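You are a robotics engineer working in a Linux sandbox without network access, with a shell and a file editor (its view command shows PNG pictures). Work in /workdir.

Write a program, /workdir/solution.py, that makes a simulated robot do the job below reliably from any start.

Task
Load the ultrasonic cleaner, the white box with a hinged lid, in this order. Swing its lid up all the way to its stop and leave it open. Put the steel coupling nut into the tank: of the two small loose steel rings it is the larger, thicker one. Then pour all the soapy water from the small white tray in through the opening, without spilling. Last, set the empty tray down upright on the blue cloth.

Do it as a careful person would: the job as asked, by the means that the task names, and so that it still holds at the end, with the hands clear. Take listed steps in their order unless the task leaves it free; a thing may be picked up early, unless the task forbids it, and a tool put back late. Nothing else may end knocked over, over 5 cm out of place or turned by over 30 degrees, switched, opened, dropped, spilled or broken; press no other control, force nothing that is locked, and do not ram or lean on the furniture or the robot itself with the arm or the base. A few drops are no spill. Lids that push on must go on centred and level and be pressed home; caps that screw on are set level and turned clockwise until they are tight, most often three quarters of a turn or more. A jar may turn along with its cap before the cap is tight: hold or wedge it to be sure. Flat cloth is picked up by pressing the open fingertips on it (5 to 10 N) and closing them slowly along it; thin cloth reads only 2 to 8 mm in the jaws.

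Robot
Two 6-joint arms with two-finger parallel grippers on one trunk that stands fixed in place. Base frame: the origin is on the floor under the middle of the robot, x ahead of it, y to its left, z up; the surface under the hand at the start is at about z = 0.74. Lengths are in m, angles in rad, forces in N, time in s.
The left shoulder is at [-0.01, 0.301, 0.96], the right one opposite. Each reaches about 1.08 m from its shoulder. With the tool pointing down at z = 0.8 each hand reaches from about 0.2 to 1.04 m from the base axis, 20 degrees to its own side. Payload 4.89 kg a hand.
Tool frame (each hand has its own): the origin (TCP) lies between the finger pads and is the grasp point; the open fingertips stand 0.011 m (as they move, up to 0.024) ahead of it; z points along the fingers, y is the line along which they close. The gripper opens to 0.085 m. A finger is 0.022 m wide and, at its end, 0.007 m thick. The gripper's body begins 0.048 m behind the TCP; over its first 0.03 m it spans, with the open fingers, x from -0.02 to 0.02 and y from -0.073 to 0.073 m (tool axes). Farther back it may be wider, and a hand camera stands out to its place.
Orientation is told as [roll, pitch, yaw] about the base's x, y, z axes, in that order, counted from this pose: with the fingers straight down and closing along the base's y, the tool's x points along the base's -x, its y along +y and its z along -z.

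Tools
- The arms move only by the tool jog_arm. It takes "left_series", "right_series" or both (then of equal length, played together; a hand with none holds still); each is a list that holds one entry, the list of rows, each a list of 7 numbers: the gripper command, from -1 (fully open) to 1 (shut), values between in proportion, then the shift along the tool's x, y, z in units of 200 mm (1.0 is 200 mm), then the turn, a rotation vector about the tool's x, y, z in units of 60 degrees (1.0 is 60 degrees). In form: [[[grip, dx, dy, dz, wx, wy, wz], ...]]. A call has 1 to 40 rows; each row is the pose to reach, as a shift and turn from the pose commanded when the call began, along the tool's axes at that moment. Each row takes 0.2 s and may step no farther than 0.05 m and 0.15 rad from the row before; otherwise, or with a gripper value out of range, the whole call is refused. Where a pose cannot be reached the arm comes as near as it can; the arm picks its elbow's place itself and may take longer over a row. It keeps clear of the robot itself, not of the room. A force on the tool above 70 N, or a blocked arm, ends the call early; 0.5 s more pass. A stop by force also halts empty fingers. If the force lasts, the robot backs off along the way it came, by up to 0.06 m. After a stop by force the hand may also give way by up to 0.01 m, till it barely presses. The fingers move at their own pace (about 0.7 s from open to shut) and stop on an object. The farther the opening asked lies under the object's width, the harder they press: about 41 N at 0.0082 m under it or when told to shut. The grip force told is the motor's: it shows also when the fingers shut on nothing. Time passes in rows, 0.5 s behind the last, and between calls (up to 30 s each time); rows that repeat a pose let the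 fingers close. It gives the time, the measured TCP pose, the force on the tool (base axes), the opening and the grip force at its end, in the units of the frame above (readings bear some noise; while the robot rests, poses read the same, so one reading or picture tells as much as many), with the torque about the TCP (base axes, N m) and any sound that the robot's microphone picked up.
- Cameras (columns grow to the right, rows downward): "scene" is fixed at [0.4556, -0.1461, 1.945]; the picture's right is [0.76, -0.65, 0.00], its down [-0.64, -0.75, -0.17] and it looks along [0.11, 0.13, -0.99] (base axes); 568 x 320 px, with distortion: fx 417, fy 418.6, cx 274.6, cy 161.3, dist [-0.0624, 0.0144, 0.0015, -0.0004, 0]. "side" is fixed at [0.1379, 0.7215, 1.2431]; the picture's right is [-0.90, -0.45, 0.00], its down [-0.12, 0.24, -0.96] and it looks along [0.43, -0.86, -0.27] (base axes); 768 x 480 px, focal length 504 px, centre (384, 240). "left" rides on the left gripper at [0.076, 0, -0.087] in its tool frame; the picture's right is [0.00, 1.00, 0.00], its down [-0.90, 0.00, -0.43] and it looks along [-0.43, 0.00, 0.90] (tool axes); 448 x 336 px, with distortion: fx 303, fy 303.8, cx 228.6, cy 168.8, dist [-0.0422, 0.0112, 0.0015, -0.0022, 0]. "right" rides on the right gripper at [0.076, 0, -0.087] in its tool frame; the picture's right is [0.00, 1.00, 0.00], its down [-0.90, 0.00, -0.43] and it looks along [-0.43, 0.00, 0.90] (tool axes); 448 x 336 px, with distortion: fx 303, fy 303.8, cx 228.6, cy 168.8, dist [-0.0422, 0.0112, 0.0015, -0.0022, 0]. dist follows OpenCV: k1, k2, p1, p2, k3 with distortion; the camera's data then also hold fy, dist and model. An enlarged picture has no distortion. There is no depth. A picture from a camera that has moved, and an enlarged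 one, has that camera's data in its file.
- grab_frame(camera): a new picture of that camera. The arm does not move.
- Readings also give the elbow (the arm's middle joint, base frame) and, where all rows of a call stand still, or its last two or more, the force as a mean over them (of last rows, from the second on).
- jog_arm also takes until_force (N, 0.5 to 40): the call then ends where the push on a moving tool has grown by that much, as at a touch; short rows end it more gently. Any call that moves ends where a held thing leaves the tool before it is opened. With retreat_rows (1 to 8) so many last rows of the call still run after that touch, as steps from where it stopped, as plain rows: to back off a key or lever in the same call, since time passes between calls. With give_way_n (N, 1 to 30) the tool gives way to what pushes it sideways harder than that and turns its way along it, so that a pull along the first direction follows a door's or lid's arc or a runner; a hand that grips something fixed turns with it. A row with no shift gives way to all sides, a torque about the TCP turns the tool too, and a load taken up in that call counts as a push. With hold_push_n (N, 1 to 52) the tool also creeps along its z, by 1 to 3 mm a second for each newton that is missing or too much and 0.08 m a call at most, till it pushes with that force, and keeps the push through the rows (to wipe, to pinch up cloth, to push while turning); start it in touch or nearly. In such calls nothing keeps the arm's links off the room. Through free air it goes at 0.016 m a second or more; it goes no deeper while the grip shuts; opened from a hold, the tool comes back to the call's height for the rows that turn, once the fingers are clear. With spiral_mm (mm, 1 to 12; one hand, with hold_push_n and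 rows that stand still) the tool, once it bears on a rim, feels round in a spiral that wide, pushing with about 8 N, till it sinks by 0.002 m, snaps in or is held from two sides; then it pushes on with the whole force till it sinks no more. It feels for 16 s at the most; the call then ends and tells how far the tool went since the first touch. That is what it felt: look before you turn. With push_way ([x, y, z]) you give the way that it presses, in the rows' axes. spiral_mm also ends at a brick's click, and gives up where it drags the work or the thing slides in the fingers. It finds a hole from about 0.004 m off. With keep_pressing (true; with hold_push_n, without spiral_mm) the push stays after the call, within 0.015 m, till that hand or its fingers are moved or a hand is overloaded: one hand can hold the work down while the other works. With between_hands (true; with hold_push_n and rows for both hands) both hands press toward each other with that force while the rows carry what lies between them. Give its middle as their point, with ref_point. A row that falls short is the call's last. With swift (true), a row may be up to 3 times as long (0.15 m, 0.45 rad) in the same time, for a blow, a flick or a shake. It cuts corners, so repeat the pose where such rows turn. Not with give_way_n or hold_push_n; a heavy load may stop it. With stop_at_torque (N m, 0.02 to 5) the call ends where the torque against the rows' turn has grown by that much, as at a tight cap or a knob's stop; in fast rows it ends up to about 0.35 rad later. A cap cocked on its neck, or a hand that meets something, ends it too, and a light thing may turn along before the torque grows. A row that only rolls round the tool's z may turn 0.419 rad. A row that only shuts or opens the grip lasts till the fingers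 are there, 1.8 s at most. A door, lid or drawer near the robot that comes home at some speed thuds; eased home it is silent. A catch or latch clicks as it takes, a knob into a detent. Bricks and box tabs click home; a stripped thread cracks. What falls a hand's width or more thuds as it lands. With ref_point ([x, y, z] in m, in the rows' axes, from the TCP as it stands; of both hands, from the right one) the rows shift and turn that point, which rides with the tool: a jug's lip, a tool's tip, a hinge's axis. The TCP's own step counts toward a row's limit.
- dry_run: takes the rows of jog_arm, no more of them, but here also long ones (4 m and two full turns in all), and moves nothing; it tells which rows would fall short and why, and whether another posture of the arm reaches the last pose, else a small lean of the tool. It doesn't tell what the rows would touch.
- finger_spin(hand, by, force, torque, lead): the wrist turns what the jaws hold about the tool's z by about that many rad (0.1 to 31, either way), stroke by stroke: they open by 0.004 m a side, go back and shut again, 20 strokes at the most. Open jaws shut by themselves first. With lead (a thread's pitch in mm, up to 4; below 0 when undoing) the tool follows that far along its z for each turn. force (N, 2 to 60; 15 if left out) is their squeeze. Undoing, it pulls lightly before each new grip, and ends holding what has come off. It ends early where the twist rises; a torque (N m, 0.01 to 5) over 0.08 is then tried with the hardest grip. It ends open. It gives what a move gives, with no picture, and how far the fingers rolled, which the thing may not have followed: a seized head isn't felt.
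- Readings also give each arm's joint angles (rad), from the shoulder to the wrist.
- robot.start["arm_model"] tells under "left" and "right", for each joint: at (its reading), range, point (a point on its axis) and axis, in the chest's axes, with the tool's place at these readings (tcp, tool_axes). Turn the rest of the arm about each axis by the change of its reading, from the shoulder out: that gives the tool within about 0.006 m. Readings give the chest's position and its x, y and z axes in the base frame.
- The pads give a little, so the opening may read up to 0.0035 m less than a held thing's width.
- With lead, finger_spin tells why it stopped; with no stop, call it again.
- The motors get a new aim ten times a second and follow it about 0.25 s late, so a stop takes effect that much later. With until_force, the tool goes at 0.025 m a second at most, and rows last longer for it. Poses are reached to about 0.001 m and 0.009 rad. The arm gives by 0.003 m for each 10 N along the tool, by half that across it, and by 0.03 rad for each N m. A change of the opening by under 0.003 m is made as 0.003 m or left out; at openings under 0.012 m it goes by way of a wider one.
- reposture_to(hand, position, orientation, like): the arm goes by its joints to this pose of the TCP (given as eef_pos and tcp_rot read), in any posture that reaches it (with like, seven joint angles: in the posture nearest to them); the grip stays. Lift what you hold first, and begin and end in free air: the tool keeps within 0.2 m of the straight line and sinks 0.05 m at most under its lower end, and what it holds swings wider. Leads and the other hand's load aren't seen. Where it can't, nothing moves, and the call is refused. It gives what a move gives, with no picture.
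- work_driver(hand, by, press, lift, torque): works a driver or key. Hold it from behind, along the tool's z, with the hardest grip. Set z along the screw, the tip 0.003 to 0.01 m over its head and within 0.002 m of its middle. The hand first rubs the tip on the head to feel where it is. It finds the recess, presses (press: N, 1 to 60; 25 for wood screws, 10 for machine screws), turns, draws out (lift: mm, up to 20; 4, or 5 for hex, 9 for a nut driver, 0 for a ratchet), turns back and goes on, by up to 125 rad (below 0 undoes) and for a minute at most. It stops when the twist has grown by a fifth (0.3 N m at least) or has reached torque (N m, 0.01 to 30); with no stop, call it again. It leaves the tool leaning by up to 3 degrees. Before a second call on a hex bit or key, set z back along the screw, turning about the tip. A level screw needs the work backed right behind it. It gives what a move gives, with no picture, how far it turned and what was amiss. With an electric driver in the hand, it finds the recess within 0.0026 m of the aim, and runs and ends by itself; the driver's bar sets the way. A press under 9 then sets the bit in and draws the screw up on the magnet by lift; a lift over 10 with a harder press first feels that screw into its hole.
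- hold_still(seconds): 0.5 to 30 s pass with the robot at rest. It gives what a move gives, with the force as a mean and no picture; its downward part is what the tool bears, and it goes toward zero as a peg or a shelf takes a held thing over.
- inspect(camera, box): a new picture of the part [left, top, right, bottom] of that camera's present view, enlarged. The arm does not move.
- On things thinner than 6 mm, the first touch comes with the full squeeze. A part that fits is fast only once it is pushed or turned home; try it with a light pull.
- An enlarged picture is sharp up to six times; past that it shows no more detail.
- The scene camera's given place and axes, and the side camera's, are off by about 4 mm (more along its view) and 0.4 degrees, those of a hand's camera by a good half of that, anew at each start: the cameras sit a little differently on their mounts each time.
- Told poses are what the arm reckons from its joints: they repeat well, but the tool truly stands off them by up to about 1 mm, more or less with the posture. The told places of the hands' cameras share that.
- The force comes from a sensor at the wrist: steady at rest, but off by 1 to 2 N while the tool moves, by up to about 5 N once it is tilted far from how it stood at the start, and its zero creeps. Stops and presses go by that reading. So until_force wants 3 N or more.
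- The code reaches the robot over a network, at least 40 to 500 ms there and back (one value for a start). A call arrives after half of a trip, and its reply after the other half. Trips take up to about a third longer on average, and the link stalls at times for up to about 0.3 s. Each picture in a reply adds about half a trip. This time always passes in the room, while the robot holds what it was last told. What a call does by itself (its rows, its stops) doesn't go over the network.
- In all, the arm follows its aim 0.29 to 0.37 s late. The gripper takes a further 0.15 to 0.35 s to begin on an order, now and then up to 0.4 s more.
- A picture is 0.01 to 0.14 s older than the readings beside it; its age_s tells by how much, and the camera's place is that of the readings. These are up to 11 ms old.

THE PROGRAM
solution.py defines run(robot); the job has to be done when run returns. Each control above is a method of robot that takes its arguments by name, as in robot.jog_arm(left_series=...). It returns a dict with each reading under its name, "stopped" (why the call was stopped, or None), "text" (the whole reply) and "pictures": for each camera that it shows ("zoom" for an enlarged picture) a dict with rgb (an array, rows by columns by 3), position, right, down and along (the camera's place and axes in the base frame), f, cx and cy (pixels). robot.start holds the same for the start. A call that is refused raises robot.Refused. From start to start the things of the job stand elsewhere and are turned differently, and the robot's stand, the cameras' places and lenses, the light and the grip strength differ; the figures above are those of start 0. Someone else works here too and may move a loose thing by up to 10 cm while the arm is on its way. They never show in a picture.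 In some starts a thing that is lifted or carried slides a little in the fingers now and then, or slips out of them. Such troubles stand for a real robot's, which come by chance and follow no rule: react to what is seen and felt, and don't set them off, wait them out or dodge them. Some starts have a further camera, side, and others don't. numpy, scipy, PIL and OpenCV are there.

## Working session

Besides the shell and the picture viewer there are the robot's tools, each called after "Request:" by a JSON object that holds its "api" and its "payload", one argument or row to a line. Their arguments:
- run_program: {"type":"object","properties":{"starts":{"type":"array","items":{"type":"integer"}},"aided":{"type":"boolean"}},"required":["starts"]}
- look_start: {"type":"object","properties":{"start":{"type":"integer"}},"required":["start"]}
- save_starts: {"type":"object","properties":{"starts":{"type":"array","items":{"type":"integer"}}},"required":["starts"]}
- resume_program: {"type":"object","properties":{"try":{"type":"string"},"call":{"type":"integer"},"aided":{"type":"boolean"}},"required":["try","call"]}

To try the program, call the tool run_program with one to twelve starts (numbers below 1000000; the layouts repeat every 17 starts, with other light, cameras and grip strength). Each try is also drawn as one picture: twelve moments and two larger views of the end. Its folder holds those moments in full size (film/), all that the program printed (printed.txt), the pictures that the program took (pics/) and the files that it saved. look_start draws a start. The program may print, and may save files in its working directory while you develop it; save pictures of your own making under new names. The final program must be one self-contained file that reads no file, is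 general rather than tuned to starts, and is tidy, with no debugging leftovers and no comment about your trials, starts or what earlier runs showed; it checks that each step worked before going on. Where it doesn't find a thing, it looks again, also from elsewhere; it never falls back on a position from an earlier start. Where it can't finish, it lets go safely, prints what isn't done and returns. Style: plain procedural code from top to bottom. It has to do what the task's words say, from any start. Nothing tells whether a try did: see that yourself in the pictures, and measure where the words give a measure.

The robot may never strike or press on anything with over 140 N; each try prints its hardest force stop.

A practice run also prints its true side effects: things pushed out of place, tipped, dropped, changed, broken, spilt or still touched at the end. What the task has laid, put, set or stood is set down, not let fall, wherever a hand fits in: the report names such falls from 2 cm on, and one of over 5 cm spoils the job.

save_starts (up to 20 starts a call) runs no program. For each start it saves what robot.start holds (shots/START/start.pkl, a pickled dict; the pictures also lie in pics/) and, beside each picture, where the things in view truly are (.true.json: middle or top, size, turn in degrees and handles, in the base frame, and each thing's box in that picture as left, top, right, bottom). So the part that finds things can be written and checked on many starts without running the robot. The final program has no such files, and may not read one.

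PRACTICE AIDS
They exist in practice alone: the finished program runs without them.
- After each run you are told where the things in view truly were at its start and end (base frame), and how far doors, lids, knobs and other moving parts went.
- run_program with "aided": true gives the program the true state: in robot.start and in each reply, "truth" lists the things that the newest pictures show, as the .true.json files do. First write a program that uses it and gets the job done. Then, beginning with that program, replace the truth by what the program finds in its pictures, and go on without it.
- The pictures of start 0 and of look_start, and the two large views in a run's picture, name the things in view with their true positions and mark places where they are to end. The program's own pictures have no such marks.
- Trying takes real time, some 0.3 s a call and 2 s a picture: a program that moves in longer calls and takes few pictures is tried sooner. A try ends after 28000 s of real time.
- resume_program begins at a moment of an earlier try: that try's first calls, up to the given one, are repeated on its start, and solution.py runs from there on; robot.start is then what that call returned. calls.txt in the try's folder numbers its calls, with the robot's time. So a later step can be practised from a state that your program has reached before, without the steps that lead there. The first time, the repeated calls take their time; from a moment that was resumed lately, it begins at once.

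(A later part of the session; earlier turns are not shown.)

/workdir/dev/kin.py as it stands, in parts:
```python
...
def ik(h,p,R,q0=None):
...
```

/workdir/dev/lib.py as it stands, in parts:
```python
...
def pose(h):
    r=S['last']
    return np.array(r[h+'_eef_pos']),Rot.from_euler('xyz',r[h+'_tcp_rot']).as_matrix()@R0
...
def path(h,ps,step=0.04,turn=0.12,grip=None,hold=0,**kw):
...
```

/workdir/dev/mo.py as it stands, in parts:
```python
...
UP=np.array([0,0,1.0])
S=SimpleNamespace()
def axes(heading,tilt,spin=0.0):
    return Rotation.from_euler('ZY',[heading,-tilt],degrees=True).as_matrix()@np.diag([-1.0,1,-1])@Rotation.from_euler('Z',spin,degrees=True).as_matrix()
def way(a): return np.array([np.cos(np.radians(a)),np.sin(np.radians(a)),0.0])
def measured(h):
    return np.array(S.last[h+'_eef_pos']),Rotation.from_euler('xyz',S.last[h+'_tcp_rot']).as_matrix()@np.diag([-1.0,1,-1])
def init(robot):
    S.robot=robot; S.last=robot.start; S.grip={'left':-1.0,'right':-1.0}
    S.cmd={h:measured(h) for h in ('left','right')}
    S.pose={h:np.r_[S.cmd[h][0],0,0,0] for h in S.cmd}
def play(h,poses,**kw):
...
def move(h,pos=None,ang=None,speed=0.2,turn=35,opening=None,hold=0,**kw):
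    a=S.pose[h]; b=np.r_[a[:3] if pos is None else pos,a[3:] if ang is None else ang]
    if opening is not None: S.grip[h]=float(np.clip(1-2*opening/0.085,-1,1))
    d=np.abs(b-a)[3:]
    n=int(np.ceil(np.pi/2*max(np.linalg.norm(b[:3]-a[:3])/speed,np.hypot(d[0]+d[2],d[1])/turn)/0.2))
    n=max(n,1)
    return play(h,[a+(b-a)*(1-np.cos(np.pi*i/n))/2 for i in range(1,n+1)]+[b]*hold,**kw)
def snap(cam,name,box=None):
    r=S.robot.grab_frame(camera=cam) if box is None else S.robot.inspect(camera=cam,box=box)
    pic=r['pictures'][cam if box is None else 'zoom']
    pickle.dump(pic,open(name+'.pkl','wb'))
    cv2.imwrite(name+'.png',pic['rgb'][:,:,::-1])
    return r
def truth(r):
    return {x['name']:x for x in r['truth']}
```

View /tmp/m0.png

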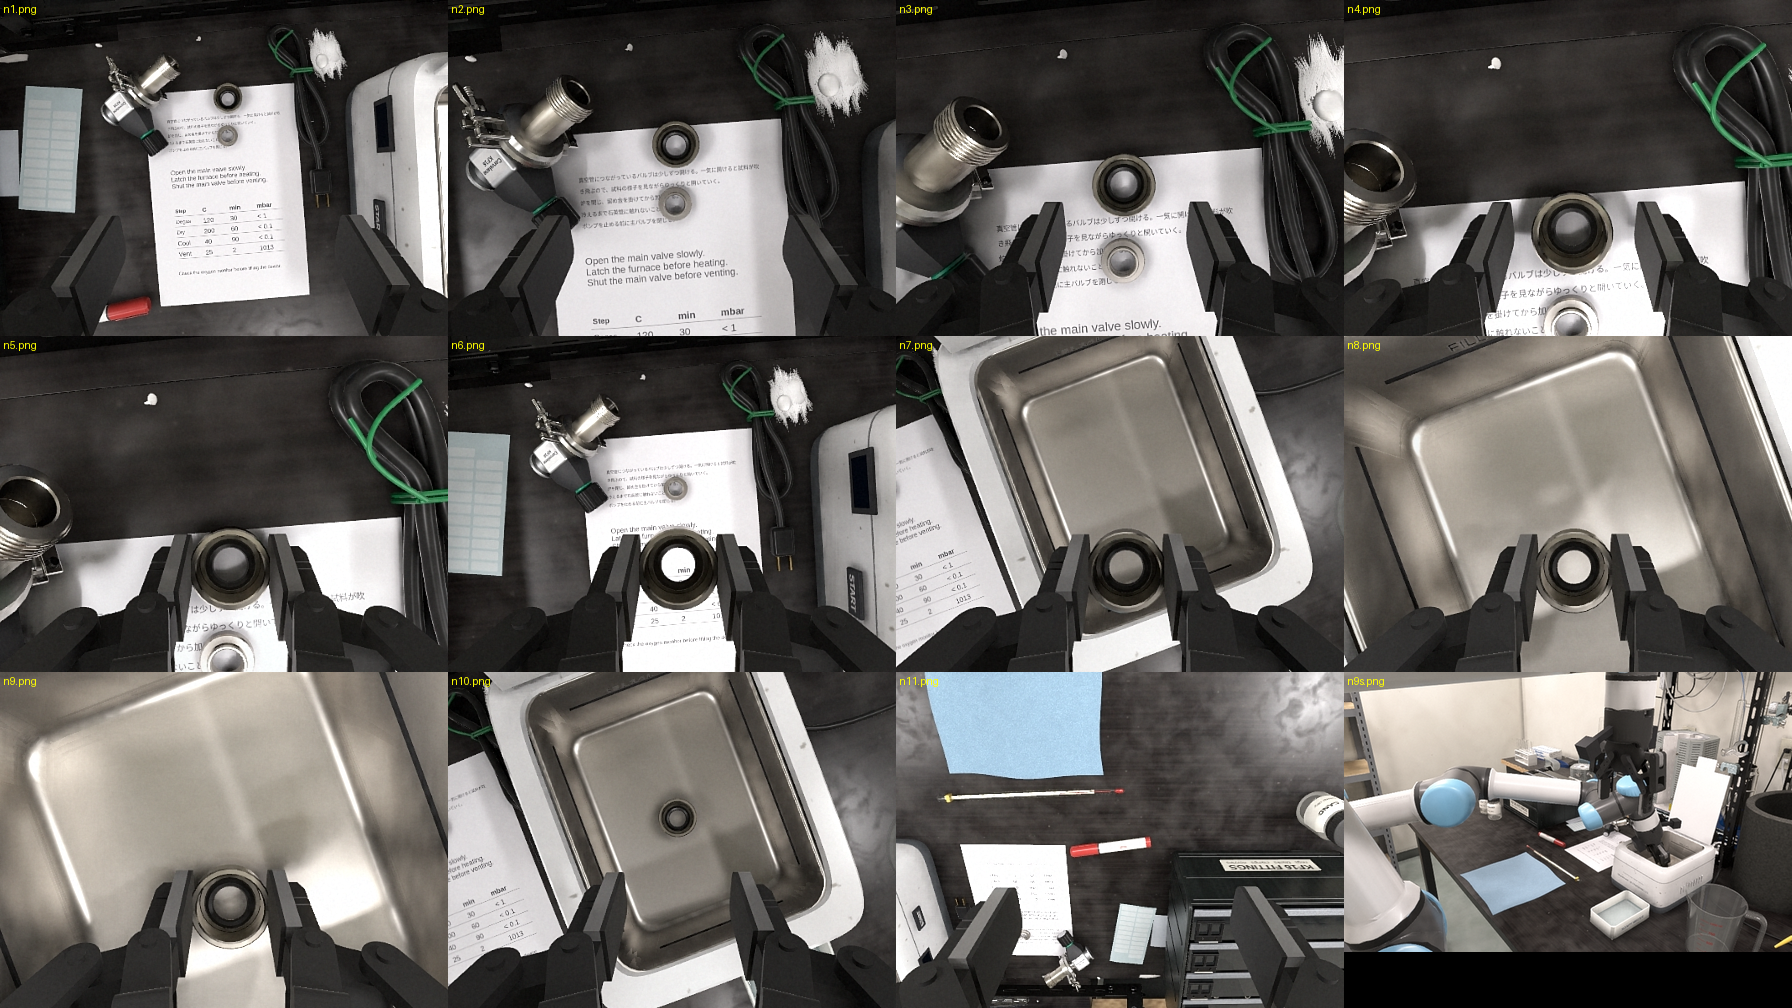

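View /tmp/m1.png

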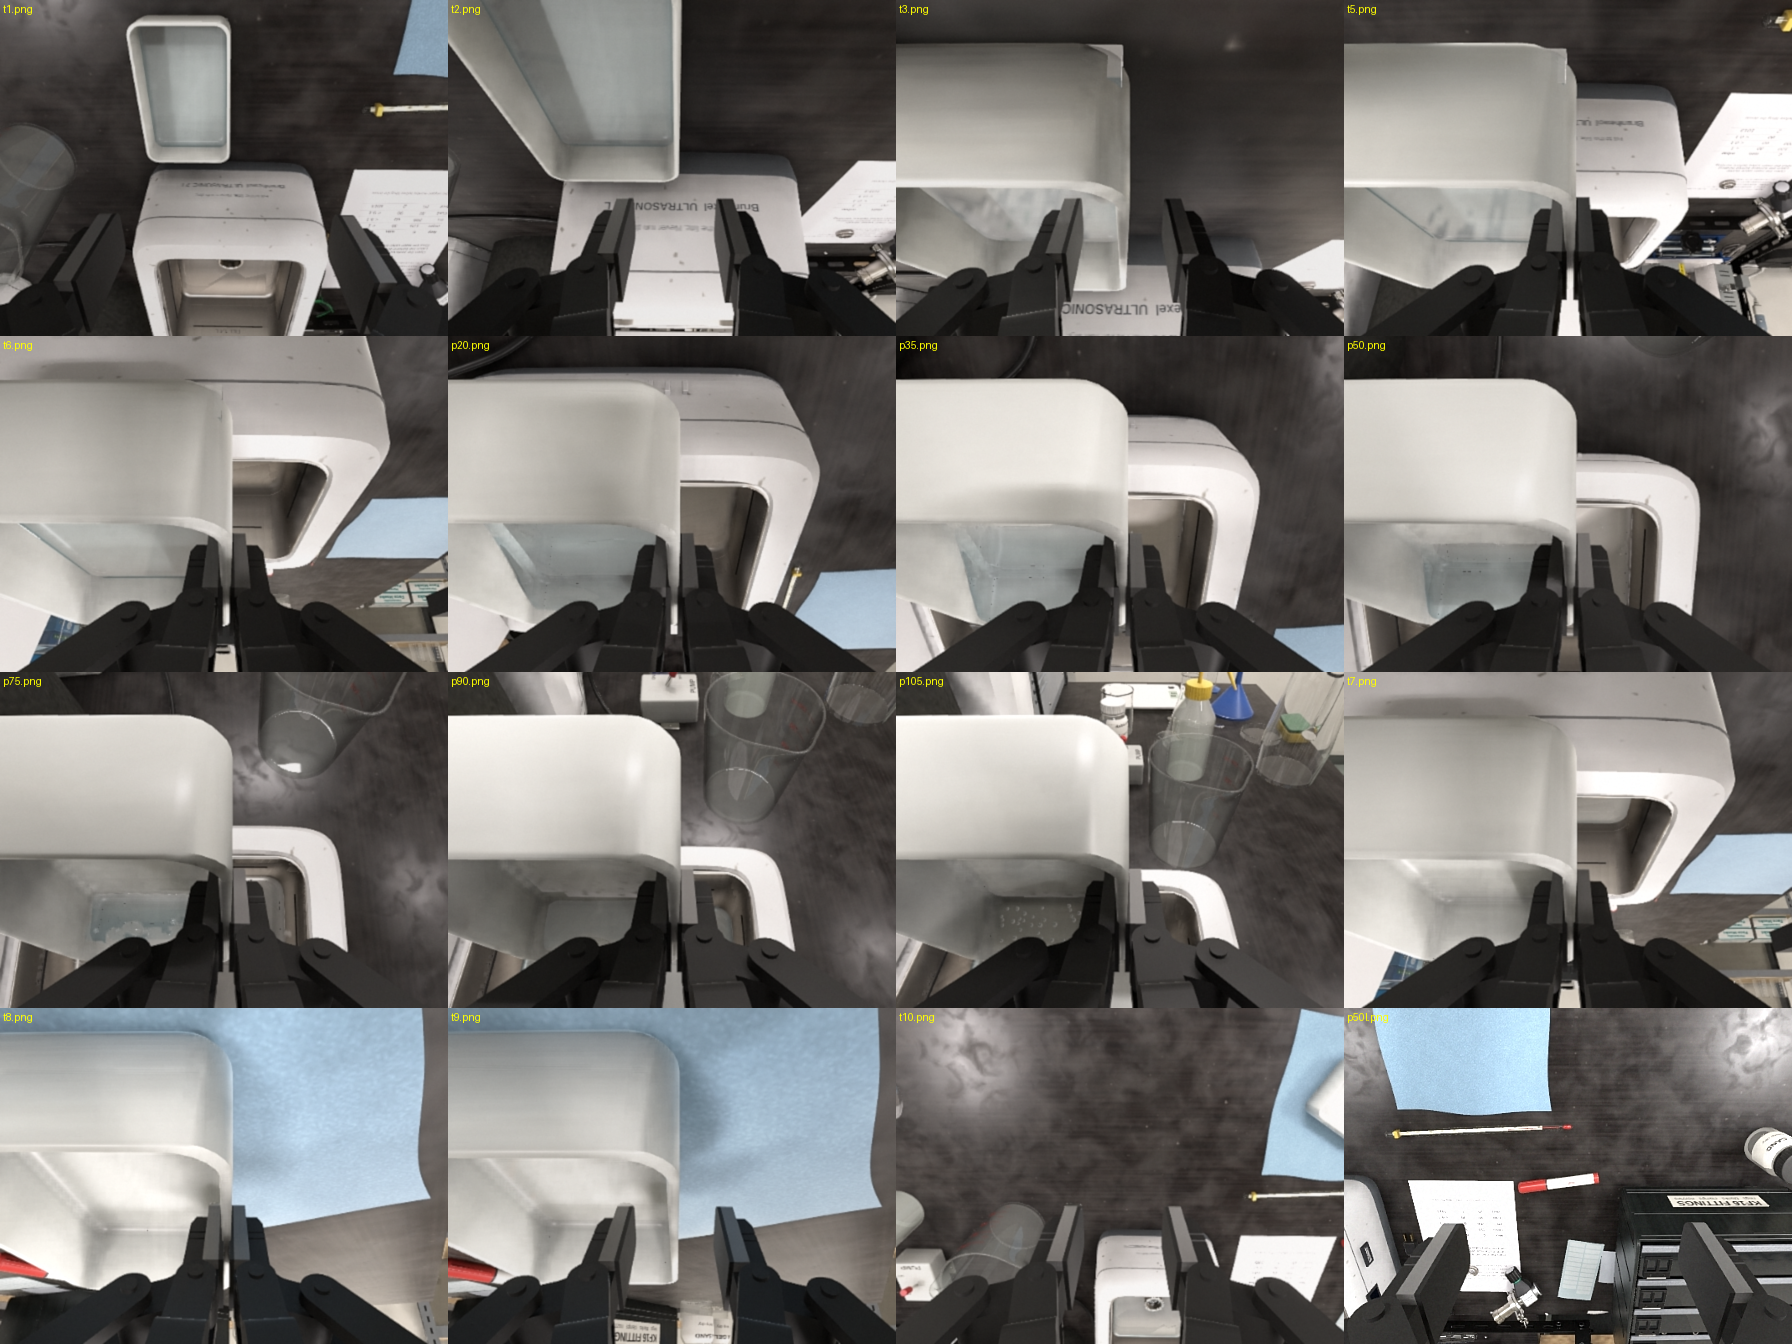

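```bash
cd /workdir; cat > /tmp/t.py <<'E'
import sys; sys.path.insert(0,'dev')
from kin import *
from mo import axes, way
def hand(op):
    P=[]
    e=(op-0.03)/0.015
    prof=[(0.024,op/2+0.007,0.011),(0.018,op/2+0.013,0.011),(-0.012,op/2+0.013,0.013),(-0.021,op/2+0.031,0.015),(-0.071-0.004*e,0.0675+0.002*e,0.013),(-0.08,0.06,0.02)]
    for (z0,y0,x0),(z1,y1,x1) in zip(prof,prof[1:]):
        for t in np.linspace(0,1,12):
            for sx in(-1,1):
                for sy in(-1,1): P.append([sx*(x0+(x1-x0)*t),sy*(y0+(y1-y0)*t),z0+(z1-z0)*t])
    for x in(-0.055,-0.03):
        for y in(-.018,.018):
            for z in np.linspace(-0.125,-0.082,5): P.append([x,y,z])
    return np.array(P)
def clear(P):
    q=np.abs(P[:,:2])-[0.097-0.02,0.074-0.02]
    ins=0.02-(np.linalg.norm(np.maximum(q,0),axis=1)+np.minimum(q.max(1),0))
    dz=P[:,2]-0.865
    return np.where(dz>0,np.where(ins>0,np.hypot(ins,dz),dz),ins).min()
for op in (0.04,):
  for tilt in (20,25,30):
    for hd,sp in ((0,180),(-10,180),(-22,180),(-30,170),(-40,160),(-50,180)):
        R=axes(hd,tilt,sp); best=[]
        for dx in np.arange(-0.02,0.041,0.005):
            for dy in np.arange(-0.03,0.02,0.002):
                best.append((round(clear(hand(op)@R.T+[dx,dy,0.810]),4),round(dx,3),round(dy,3)))
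        b=max(best); b0=max(x for x in best if x[1]==0)
        q0=[0.6,1.3,0,0.4,2.1,1.67,-2.9 if hd>-45 else 2.9]
        q,e,_=ik('left',np.array([0.821+b0[1],-0.244+b0[2],0.81]),axes(hd-1.6,tilt,sp),q0)
        print(op,tilt,hd,sp,b,b0,np.round(q,2),round(e,3))
E
python3 /tmp/t.py
```

```text
0.04 20 0 180 (np.float64(0.0084), np.float64(0.04), np.float64(0.0)) (np.float64(0.0084), np.float64(0.0), np.float64(0.0)) [ 0.63  1.64  0.    0.03  1.64  1.76 -2.57] 0.217
0.04 20 -10 180 (np.float64(0.0077), np.float64(0.04), np.float64(-0.006)) (np.float64(0.0077), np.float64(0.0), np.float64(-0.006)) [ 0.62  1.64  0.    0.03  1.69  1.71 -2.75] 0.177
0.04 20 -22 180 (np.float64(0.0084), np.float64(0.04), np.float64(-0.01)) (np.float64(0.0084), np.float64(0.0), np.float64(-0.01)) [ 0.61  1.64  0.    0.03  1.73  1.64 -2.96] 0.137
0.04 20 -30 170 (np.float64(0.0074), np.float64(0.04), np.float64(-0.012)) (np.float64(0.0074), np.float64(0.0), np.float64(-0.012)) [ 0.6   1.63  0.    0.03  1.74  1.58 -2.92] 0.125
0.04 20 -40 160 (np.float64(0.0068), np.float64(0.04), np.float64(-0.018)) (np.float64(0.0068), np.float64(0.0), np.float64(-0.018)) [ 0.59  1.64  0.    0.03  1.73  1.52 -2.92] 0.146
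0.04 20 -50 180 (np.float64(0.0179), np.float64(0.035), np.float64(-0.018)) (np.float64(0.0179), np.float64(0.0), np.float64(-0.018)) [0.57 1.64 0.   0.03 1.71 1.46 2.83] 0.156
0.04 25 0 180 (np.float64(0.007), np.float64(0.04), np.float64(0.0)) (np.float64(0.007), np.float64(0.0), np.float64(0.0)) [ 0.64  1.63  0.    0.03  1.78  1.81 -2.58] 0.102
0.04 25 -10 180 (np.float64(0.0069), np.float64(0.04), np.float64(-0.006)) (np.float64(0.0069), np.float64(0.0), np.float64(-0.006)) [ 0.63  1.55  0.    0.03  1.91  1.75 -2.75] 0.139
0.04 25 -22 180 (np.float64(0.0082), np.float64(0.04), np.float64(-0.012)) (np.float64(0.0082), np.float64(0.0), np.float64(-0.012)) [ 0.61  1.57  0.    0.03  1.94  1.66 -2.96] 0.064
0.04 25 -30 170 (np.float64(0.0066), np.float64(0.04), np.float64(-0.016)) (np.float64(0.0066), np.float64(0.0), np.float64(-0.016)) [ 0.6   1.56  0.    0.03  1.95  1.59 -2.92] 0.055
0.04 25 -40 160 (np.float64(0.007), np.float64(0.04), np.float64(-0.02)) (np.float64(0.007), np.float64(0.0), np.float64(-0.02)) [ 0.59  1.57  0.    0.03  1.94  1.51 -2.92] 0.064
0.04 25 -50 180 (np.float64(0.0156), np.float64(0.035), np.float64(-0.022)) (np.float64(0.0156), np.float64(0.0), np.float64(-0.022)) [0.57 1.57 0.   0.03 1.91 1.43 2.84] 0.095
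0.04 30 0 180 (np.float64(0.0057), np.float64(0.04), np.float64(0.0)) (np.float64(0.003), np.float64(0.0), np.float64(0.002)) [ 0.65  1.55  0.    0.03  1.98  1.87 -2.58] 0.029
0.04 30 -10 180 (np.float64(0.0063), np.float64(0.04), np.float64(-0.008)) (np.float64(0.0013), np.float64(0.0), np.float64(-0.002)) [ 0.64  1.43  0.    0.27  2.18  1.78 -2.76] 0.0
0.04 30 -22 180 (np.float64(0.0066), np.float64(0.04), np.float64(-0.014)) (np.float64(0.0031), np.float64(0.0), np.float64(-0.01)) [ 0.62  1.4   0.    0.34  2.25  1.67 -2.96] 0.0
0.04 30 -30 170 (np.float64(0.0062), np.float64(0.04), np.float64(-0.02)) (np.float64(0.0049), np.float64(0.0), np.float64(-0.018)) [ 0.61  1.41  0.    0.32  2.25  1.6  -2.92] 0.0
0.04 30 -40 160 (np.float64(0.0064), np.float64(0.04), np.float64(-0.024)) (np.float64(0.0064), np.float64(0.0), np.float64(-0.024)) [ 0.59  1.42  0.    0.29  2.23  1.5  -2.91] 0.0
0.04 30 -50 180 (np.float64(0.0126), np.float64(0.04), np.float64(-0.026)) (np.float64(0.0126), np.float64(0.0), np.float64(-0.026)) [0.57 1.44 0.   0.25 2.19 1.41 2.85] 0.0
```

```bash
cd /workdir; cat > dev/e6.py <<'E'
import json
LOG={}
def shot(cam,name):
    T=truth(snap(cam,name))
    S.T.update(T)
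    LOG[name]=dict(T=T,pose=S.pose[cam].tolist() if cam in S.pose else None,t=S.last['time_s'])
    for n in ('coupling nut','soapy water tray','wiping cloth','ultrasonic cleaner','steel ferrule'):
        if n in T:
            c=np.array(T[n]['centre'])
            if n in S.seen and np.linalg.norm(c-S.seen[n])>0.003 and n!=S.held: print('MOVED',name,n,S.seen[n],c,T[n].get('yaw'),T[n].get('tilt'))
            S.seen[n]=c
            if n==S.held:
                h='left' if n=='coupling nut' else 'right'
                p,R=measured(h); print('INHAND',name,np.round(R.T@(c-p)*1000,1),T[n].get('yaw'),T[n].get('tilt'),S.last[h+'_opening'])
    json.dump(LOG,open('log.json','w'))
def pos(n): return np.array(S.T[n]['centre'])
def run(robot):
    np.set_printoptions(suppress=True)
    init(robot)
    S.T=truth(robot.start); S.held=None; S.seen={n:np.array(t['centre']) for n,t in S.T.items()}
    move('left',[0.45,0.25,1.2],(0,0,0)); shot('left','l0')
    c=pos('ultrasonic cleaner')
    move('right',[c[0]-0.14,c[1],1.12],(0,0,0)); shot('right','c1')
    piv=np.array(S.T['ultrasonic cleaner lid']['pivot']); yaw=-1.5; u=way(yaw)
    mid=np.r_[pos('ultrasonic cleaner')[:2],0.865]
    move('right',[c[0]-0.06,c[1],1.0],(0,-10,0)); shot('right','c2')
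    R=axes(yaw,58)
    def tcp(phi,r,below=0.002):
        f=np.radians(phi)
        c=piv+r*(-np.cos(f)*u+np.sin(f)*UP)-below*(np.sin(f)*u+np.cos(f)*UP)
        return c-R@np.array([-0.011,0,0.024])
    A=(yaw,58,0)
    move('right',tcp(0,0.32,-0.06),A); shot('right','c3')
    move('right',tcp(0,0.26,0.011),speed=0.1,opening=0)
    shot('right','c4')
    move('right',tcp(0,0.235,0.011),speed=0.03)
    play('right',[np.r_[tcp(f,r,b),A] for f,r,b in [(0,.235,.006),(1,.234,.004),(2,.233,.002),(4,.231,.002),(7,.229,.002),(11,.227,.002)]+[(f,.224,.002) for f in list(range(16,92,5))+[94,96,97,98,99,99.5,100,100.2]]],)
    move('right',tcp(90,0.224)-0.2*u,opening=0.085)
    shot('right','c5')
    move('right',[0.45,-0.4,1.15],(0,0,0),opening=0.085); shot('right','c6')
    A=(-5,25,180); z=axes(*A)[:,2]
    move('left',np.r_[c[:2],0]+[-0.05,0.25,1.08],A,turn=42); shot('left','n0')
    for k in range(3):
        nut=pos('coupling nut')
        g=np.r_[nut[:2],0.7685]-0.004*way(A[0])
        move('left',g-0.13*z,A); shot('left','n1_%d'%k)
        if np.linalg.norm(pos('coupling nut')-nut)>0.003: continue
        move('left',g-0.04*z,A,opening=0.052); shot('left','n2_%d'%k)
        if np.linalg.norm(pos('coupling nut')-nut)>0.003: continue
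        move('left',g,A,speed=0.04); shot('left','n3_%d'%k)
        if np.linalg.norm(pos('coupling nut')-nut)>0.003: continue
        break
    move('left',opening=0.0,hold=0); S.held='coupling nut'; shot('left','n5')
    move('left',g-0.2*z,A,speed=0.15); shot('left','n6')
    B=(-22,25,180); zb=axes(*B)[:,2]
    d=np.r_[mid[:2],0.85]-0.012*u-0.012*way(yaw+90)
    move('left',d-0.13*zb,B); shot('left','n7')
    move('left',d,B,speed=0.1); shot('left','n8')
    play('left',[np.r_[d-UP*(0.01+0.002*i),B] for i in range(1,21)],until_force=4)
    shot('left','n9')
    move('left',opening=0.040); S.held=None
    move('left',S.pose['left'][:3]+0.03*UP,speed=0.05)
    move('left',d-0.13*zb,speed=0.1); shot('left','n10')
    move('left',[0.55,0.3,1.15],(0,25,180),opening=0.085);shot('left','n11')
    shot('scene','s1')
    th=35
    for k in range(3):
        tr=S.T['soapy water tray']; c=np.array(tr['centre']); al=(tr['yaw']-yaw+90)%180-90
        side=1 if al>0 else -1
        h=al+yaw
        a=way(h); n=way(h+90)
        g=np.r_[c[:2],0.775]+side*0.0425*n-0.005*a
        A=(h,th,0); z=axes(*A)[:,2]
        move('right',np.r_[c[:2],0.98]+0.02*a,(h,0,0)); shot('right','t1_%d'%k)
        if np.linalg.norm(pos('soapy water tray')-c)>0.003: continue
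        move('right',g+0.06*UP-0.02*a,A,opening=0.035); shot('right','t2_%d'%k)
        if np.linalg.norm(pos('soapy water tray')-c)>0.003: continue
        move('right',g,A,speed=0.05); shot('right','t3_%d'%k)
        if np.linalg.norm(pos('soapy water tray')-c)>0.003: continue
        break
    move('right',opening=0,hold=2); S.held='soapy water tray'; shot('right','t4')
    move('right',g+0.02*UP,speed=0.03,hold=3); shot('right','t4b')
    move('right',g+0.155*UP,speed=0.06,hold=3); shot('right','t5')
    H=yaw+side*90; a=way(H); n=way(H+90)
    def tp(beta,lipz,fw=0.0):
        b=np.radians(beta); lip=np.r_[mid[:2],lipz]+fw*a
        f=a*np.cos(b)-UP*np.sin(b); up=a*np.sin(b)+UP*np.cos(b)
        return np.r_[lip-0.075*f-0.007*up+side*0.0425*n,H,th-beta,0]
    q=tp(0,0.937,-0.005)
    move('right',q[:3],q[3:],speed=0.08,turn=20,hold=3); shot('right','t6')
    def lz(b): return np.interp(b,[0,15,45,110],[0.937,0.92,0.89,0.89])
    for b0,b1 in ((0,35),(35,70),(70,105)):
        play('right',[tp(b,lz(b),-0.005) for b in np.linspace(b0,b1,21)[1:]]+[tp(b1,lz(b1),-0.005)]*5)
        shot('right','p%d'%b1)
    play('right',[tp(b,lz(b),-0.005) for b in np.linspace(105,0,25)[1:]]+[tp(0,lz(0),-0.005)]*3)
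    shot('right','t7'); shot('left','l2')
    cl=pos('wiping cloth')
    H=side*35+25; a=way(H); n=way(H+90)
    g=np.r_[cl[:2],0.775]+side*0.0425*n-0.005*a
    move('right',g+0.16*UP,(H,th,0)); shot('right','t8')
    move('right',g+0.025*UP,speed=0.1); shot('right','t9')
    play('right',[np.r_[g+UP*(0.025-0.0015*i),H,th,0] for i in range(1,22)],until_force=4)
    shot('right','t10')
    move('right',opening=0.035); S.held=None
    move('right',g+0.15*UP,speed=0.1)
    move('right',np.r_[cl[:2],1.05]+0.02*a,(H,0,0),opening=0.085); shot('right','t11')
    move('right',[0.45,-0.3,1.15],(0,0,0))
E
cat dev/mo.py dev/e6.py > solution.py
```

```text
(no output)
```

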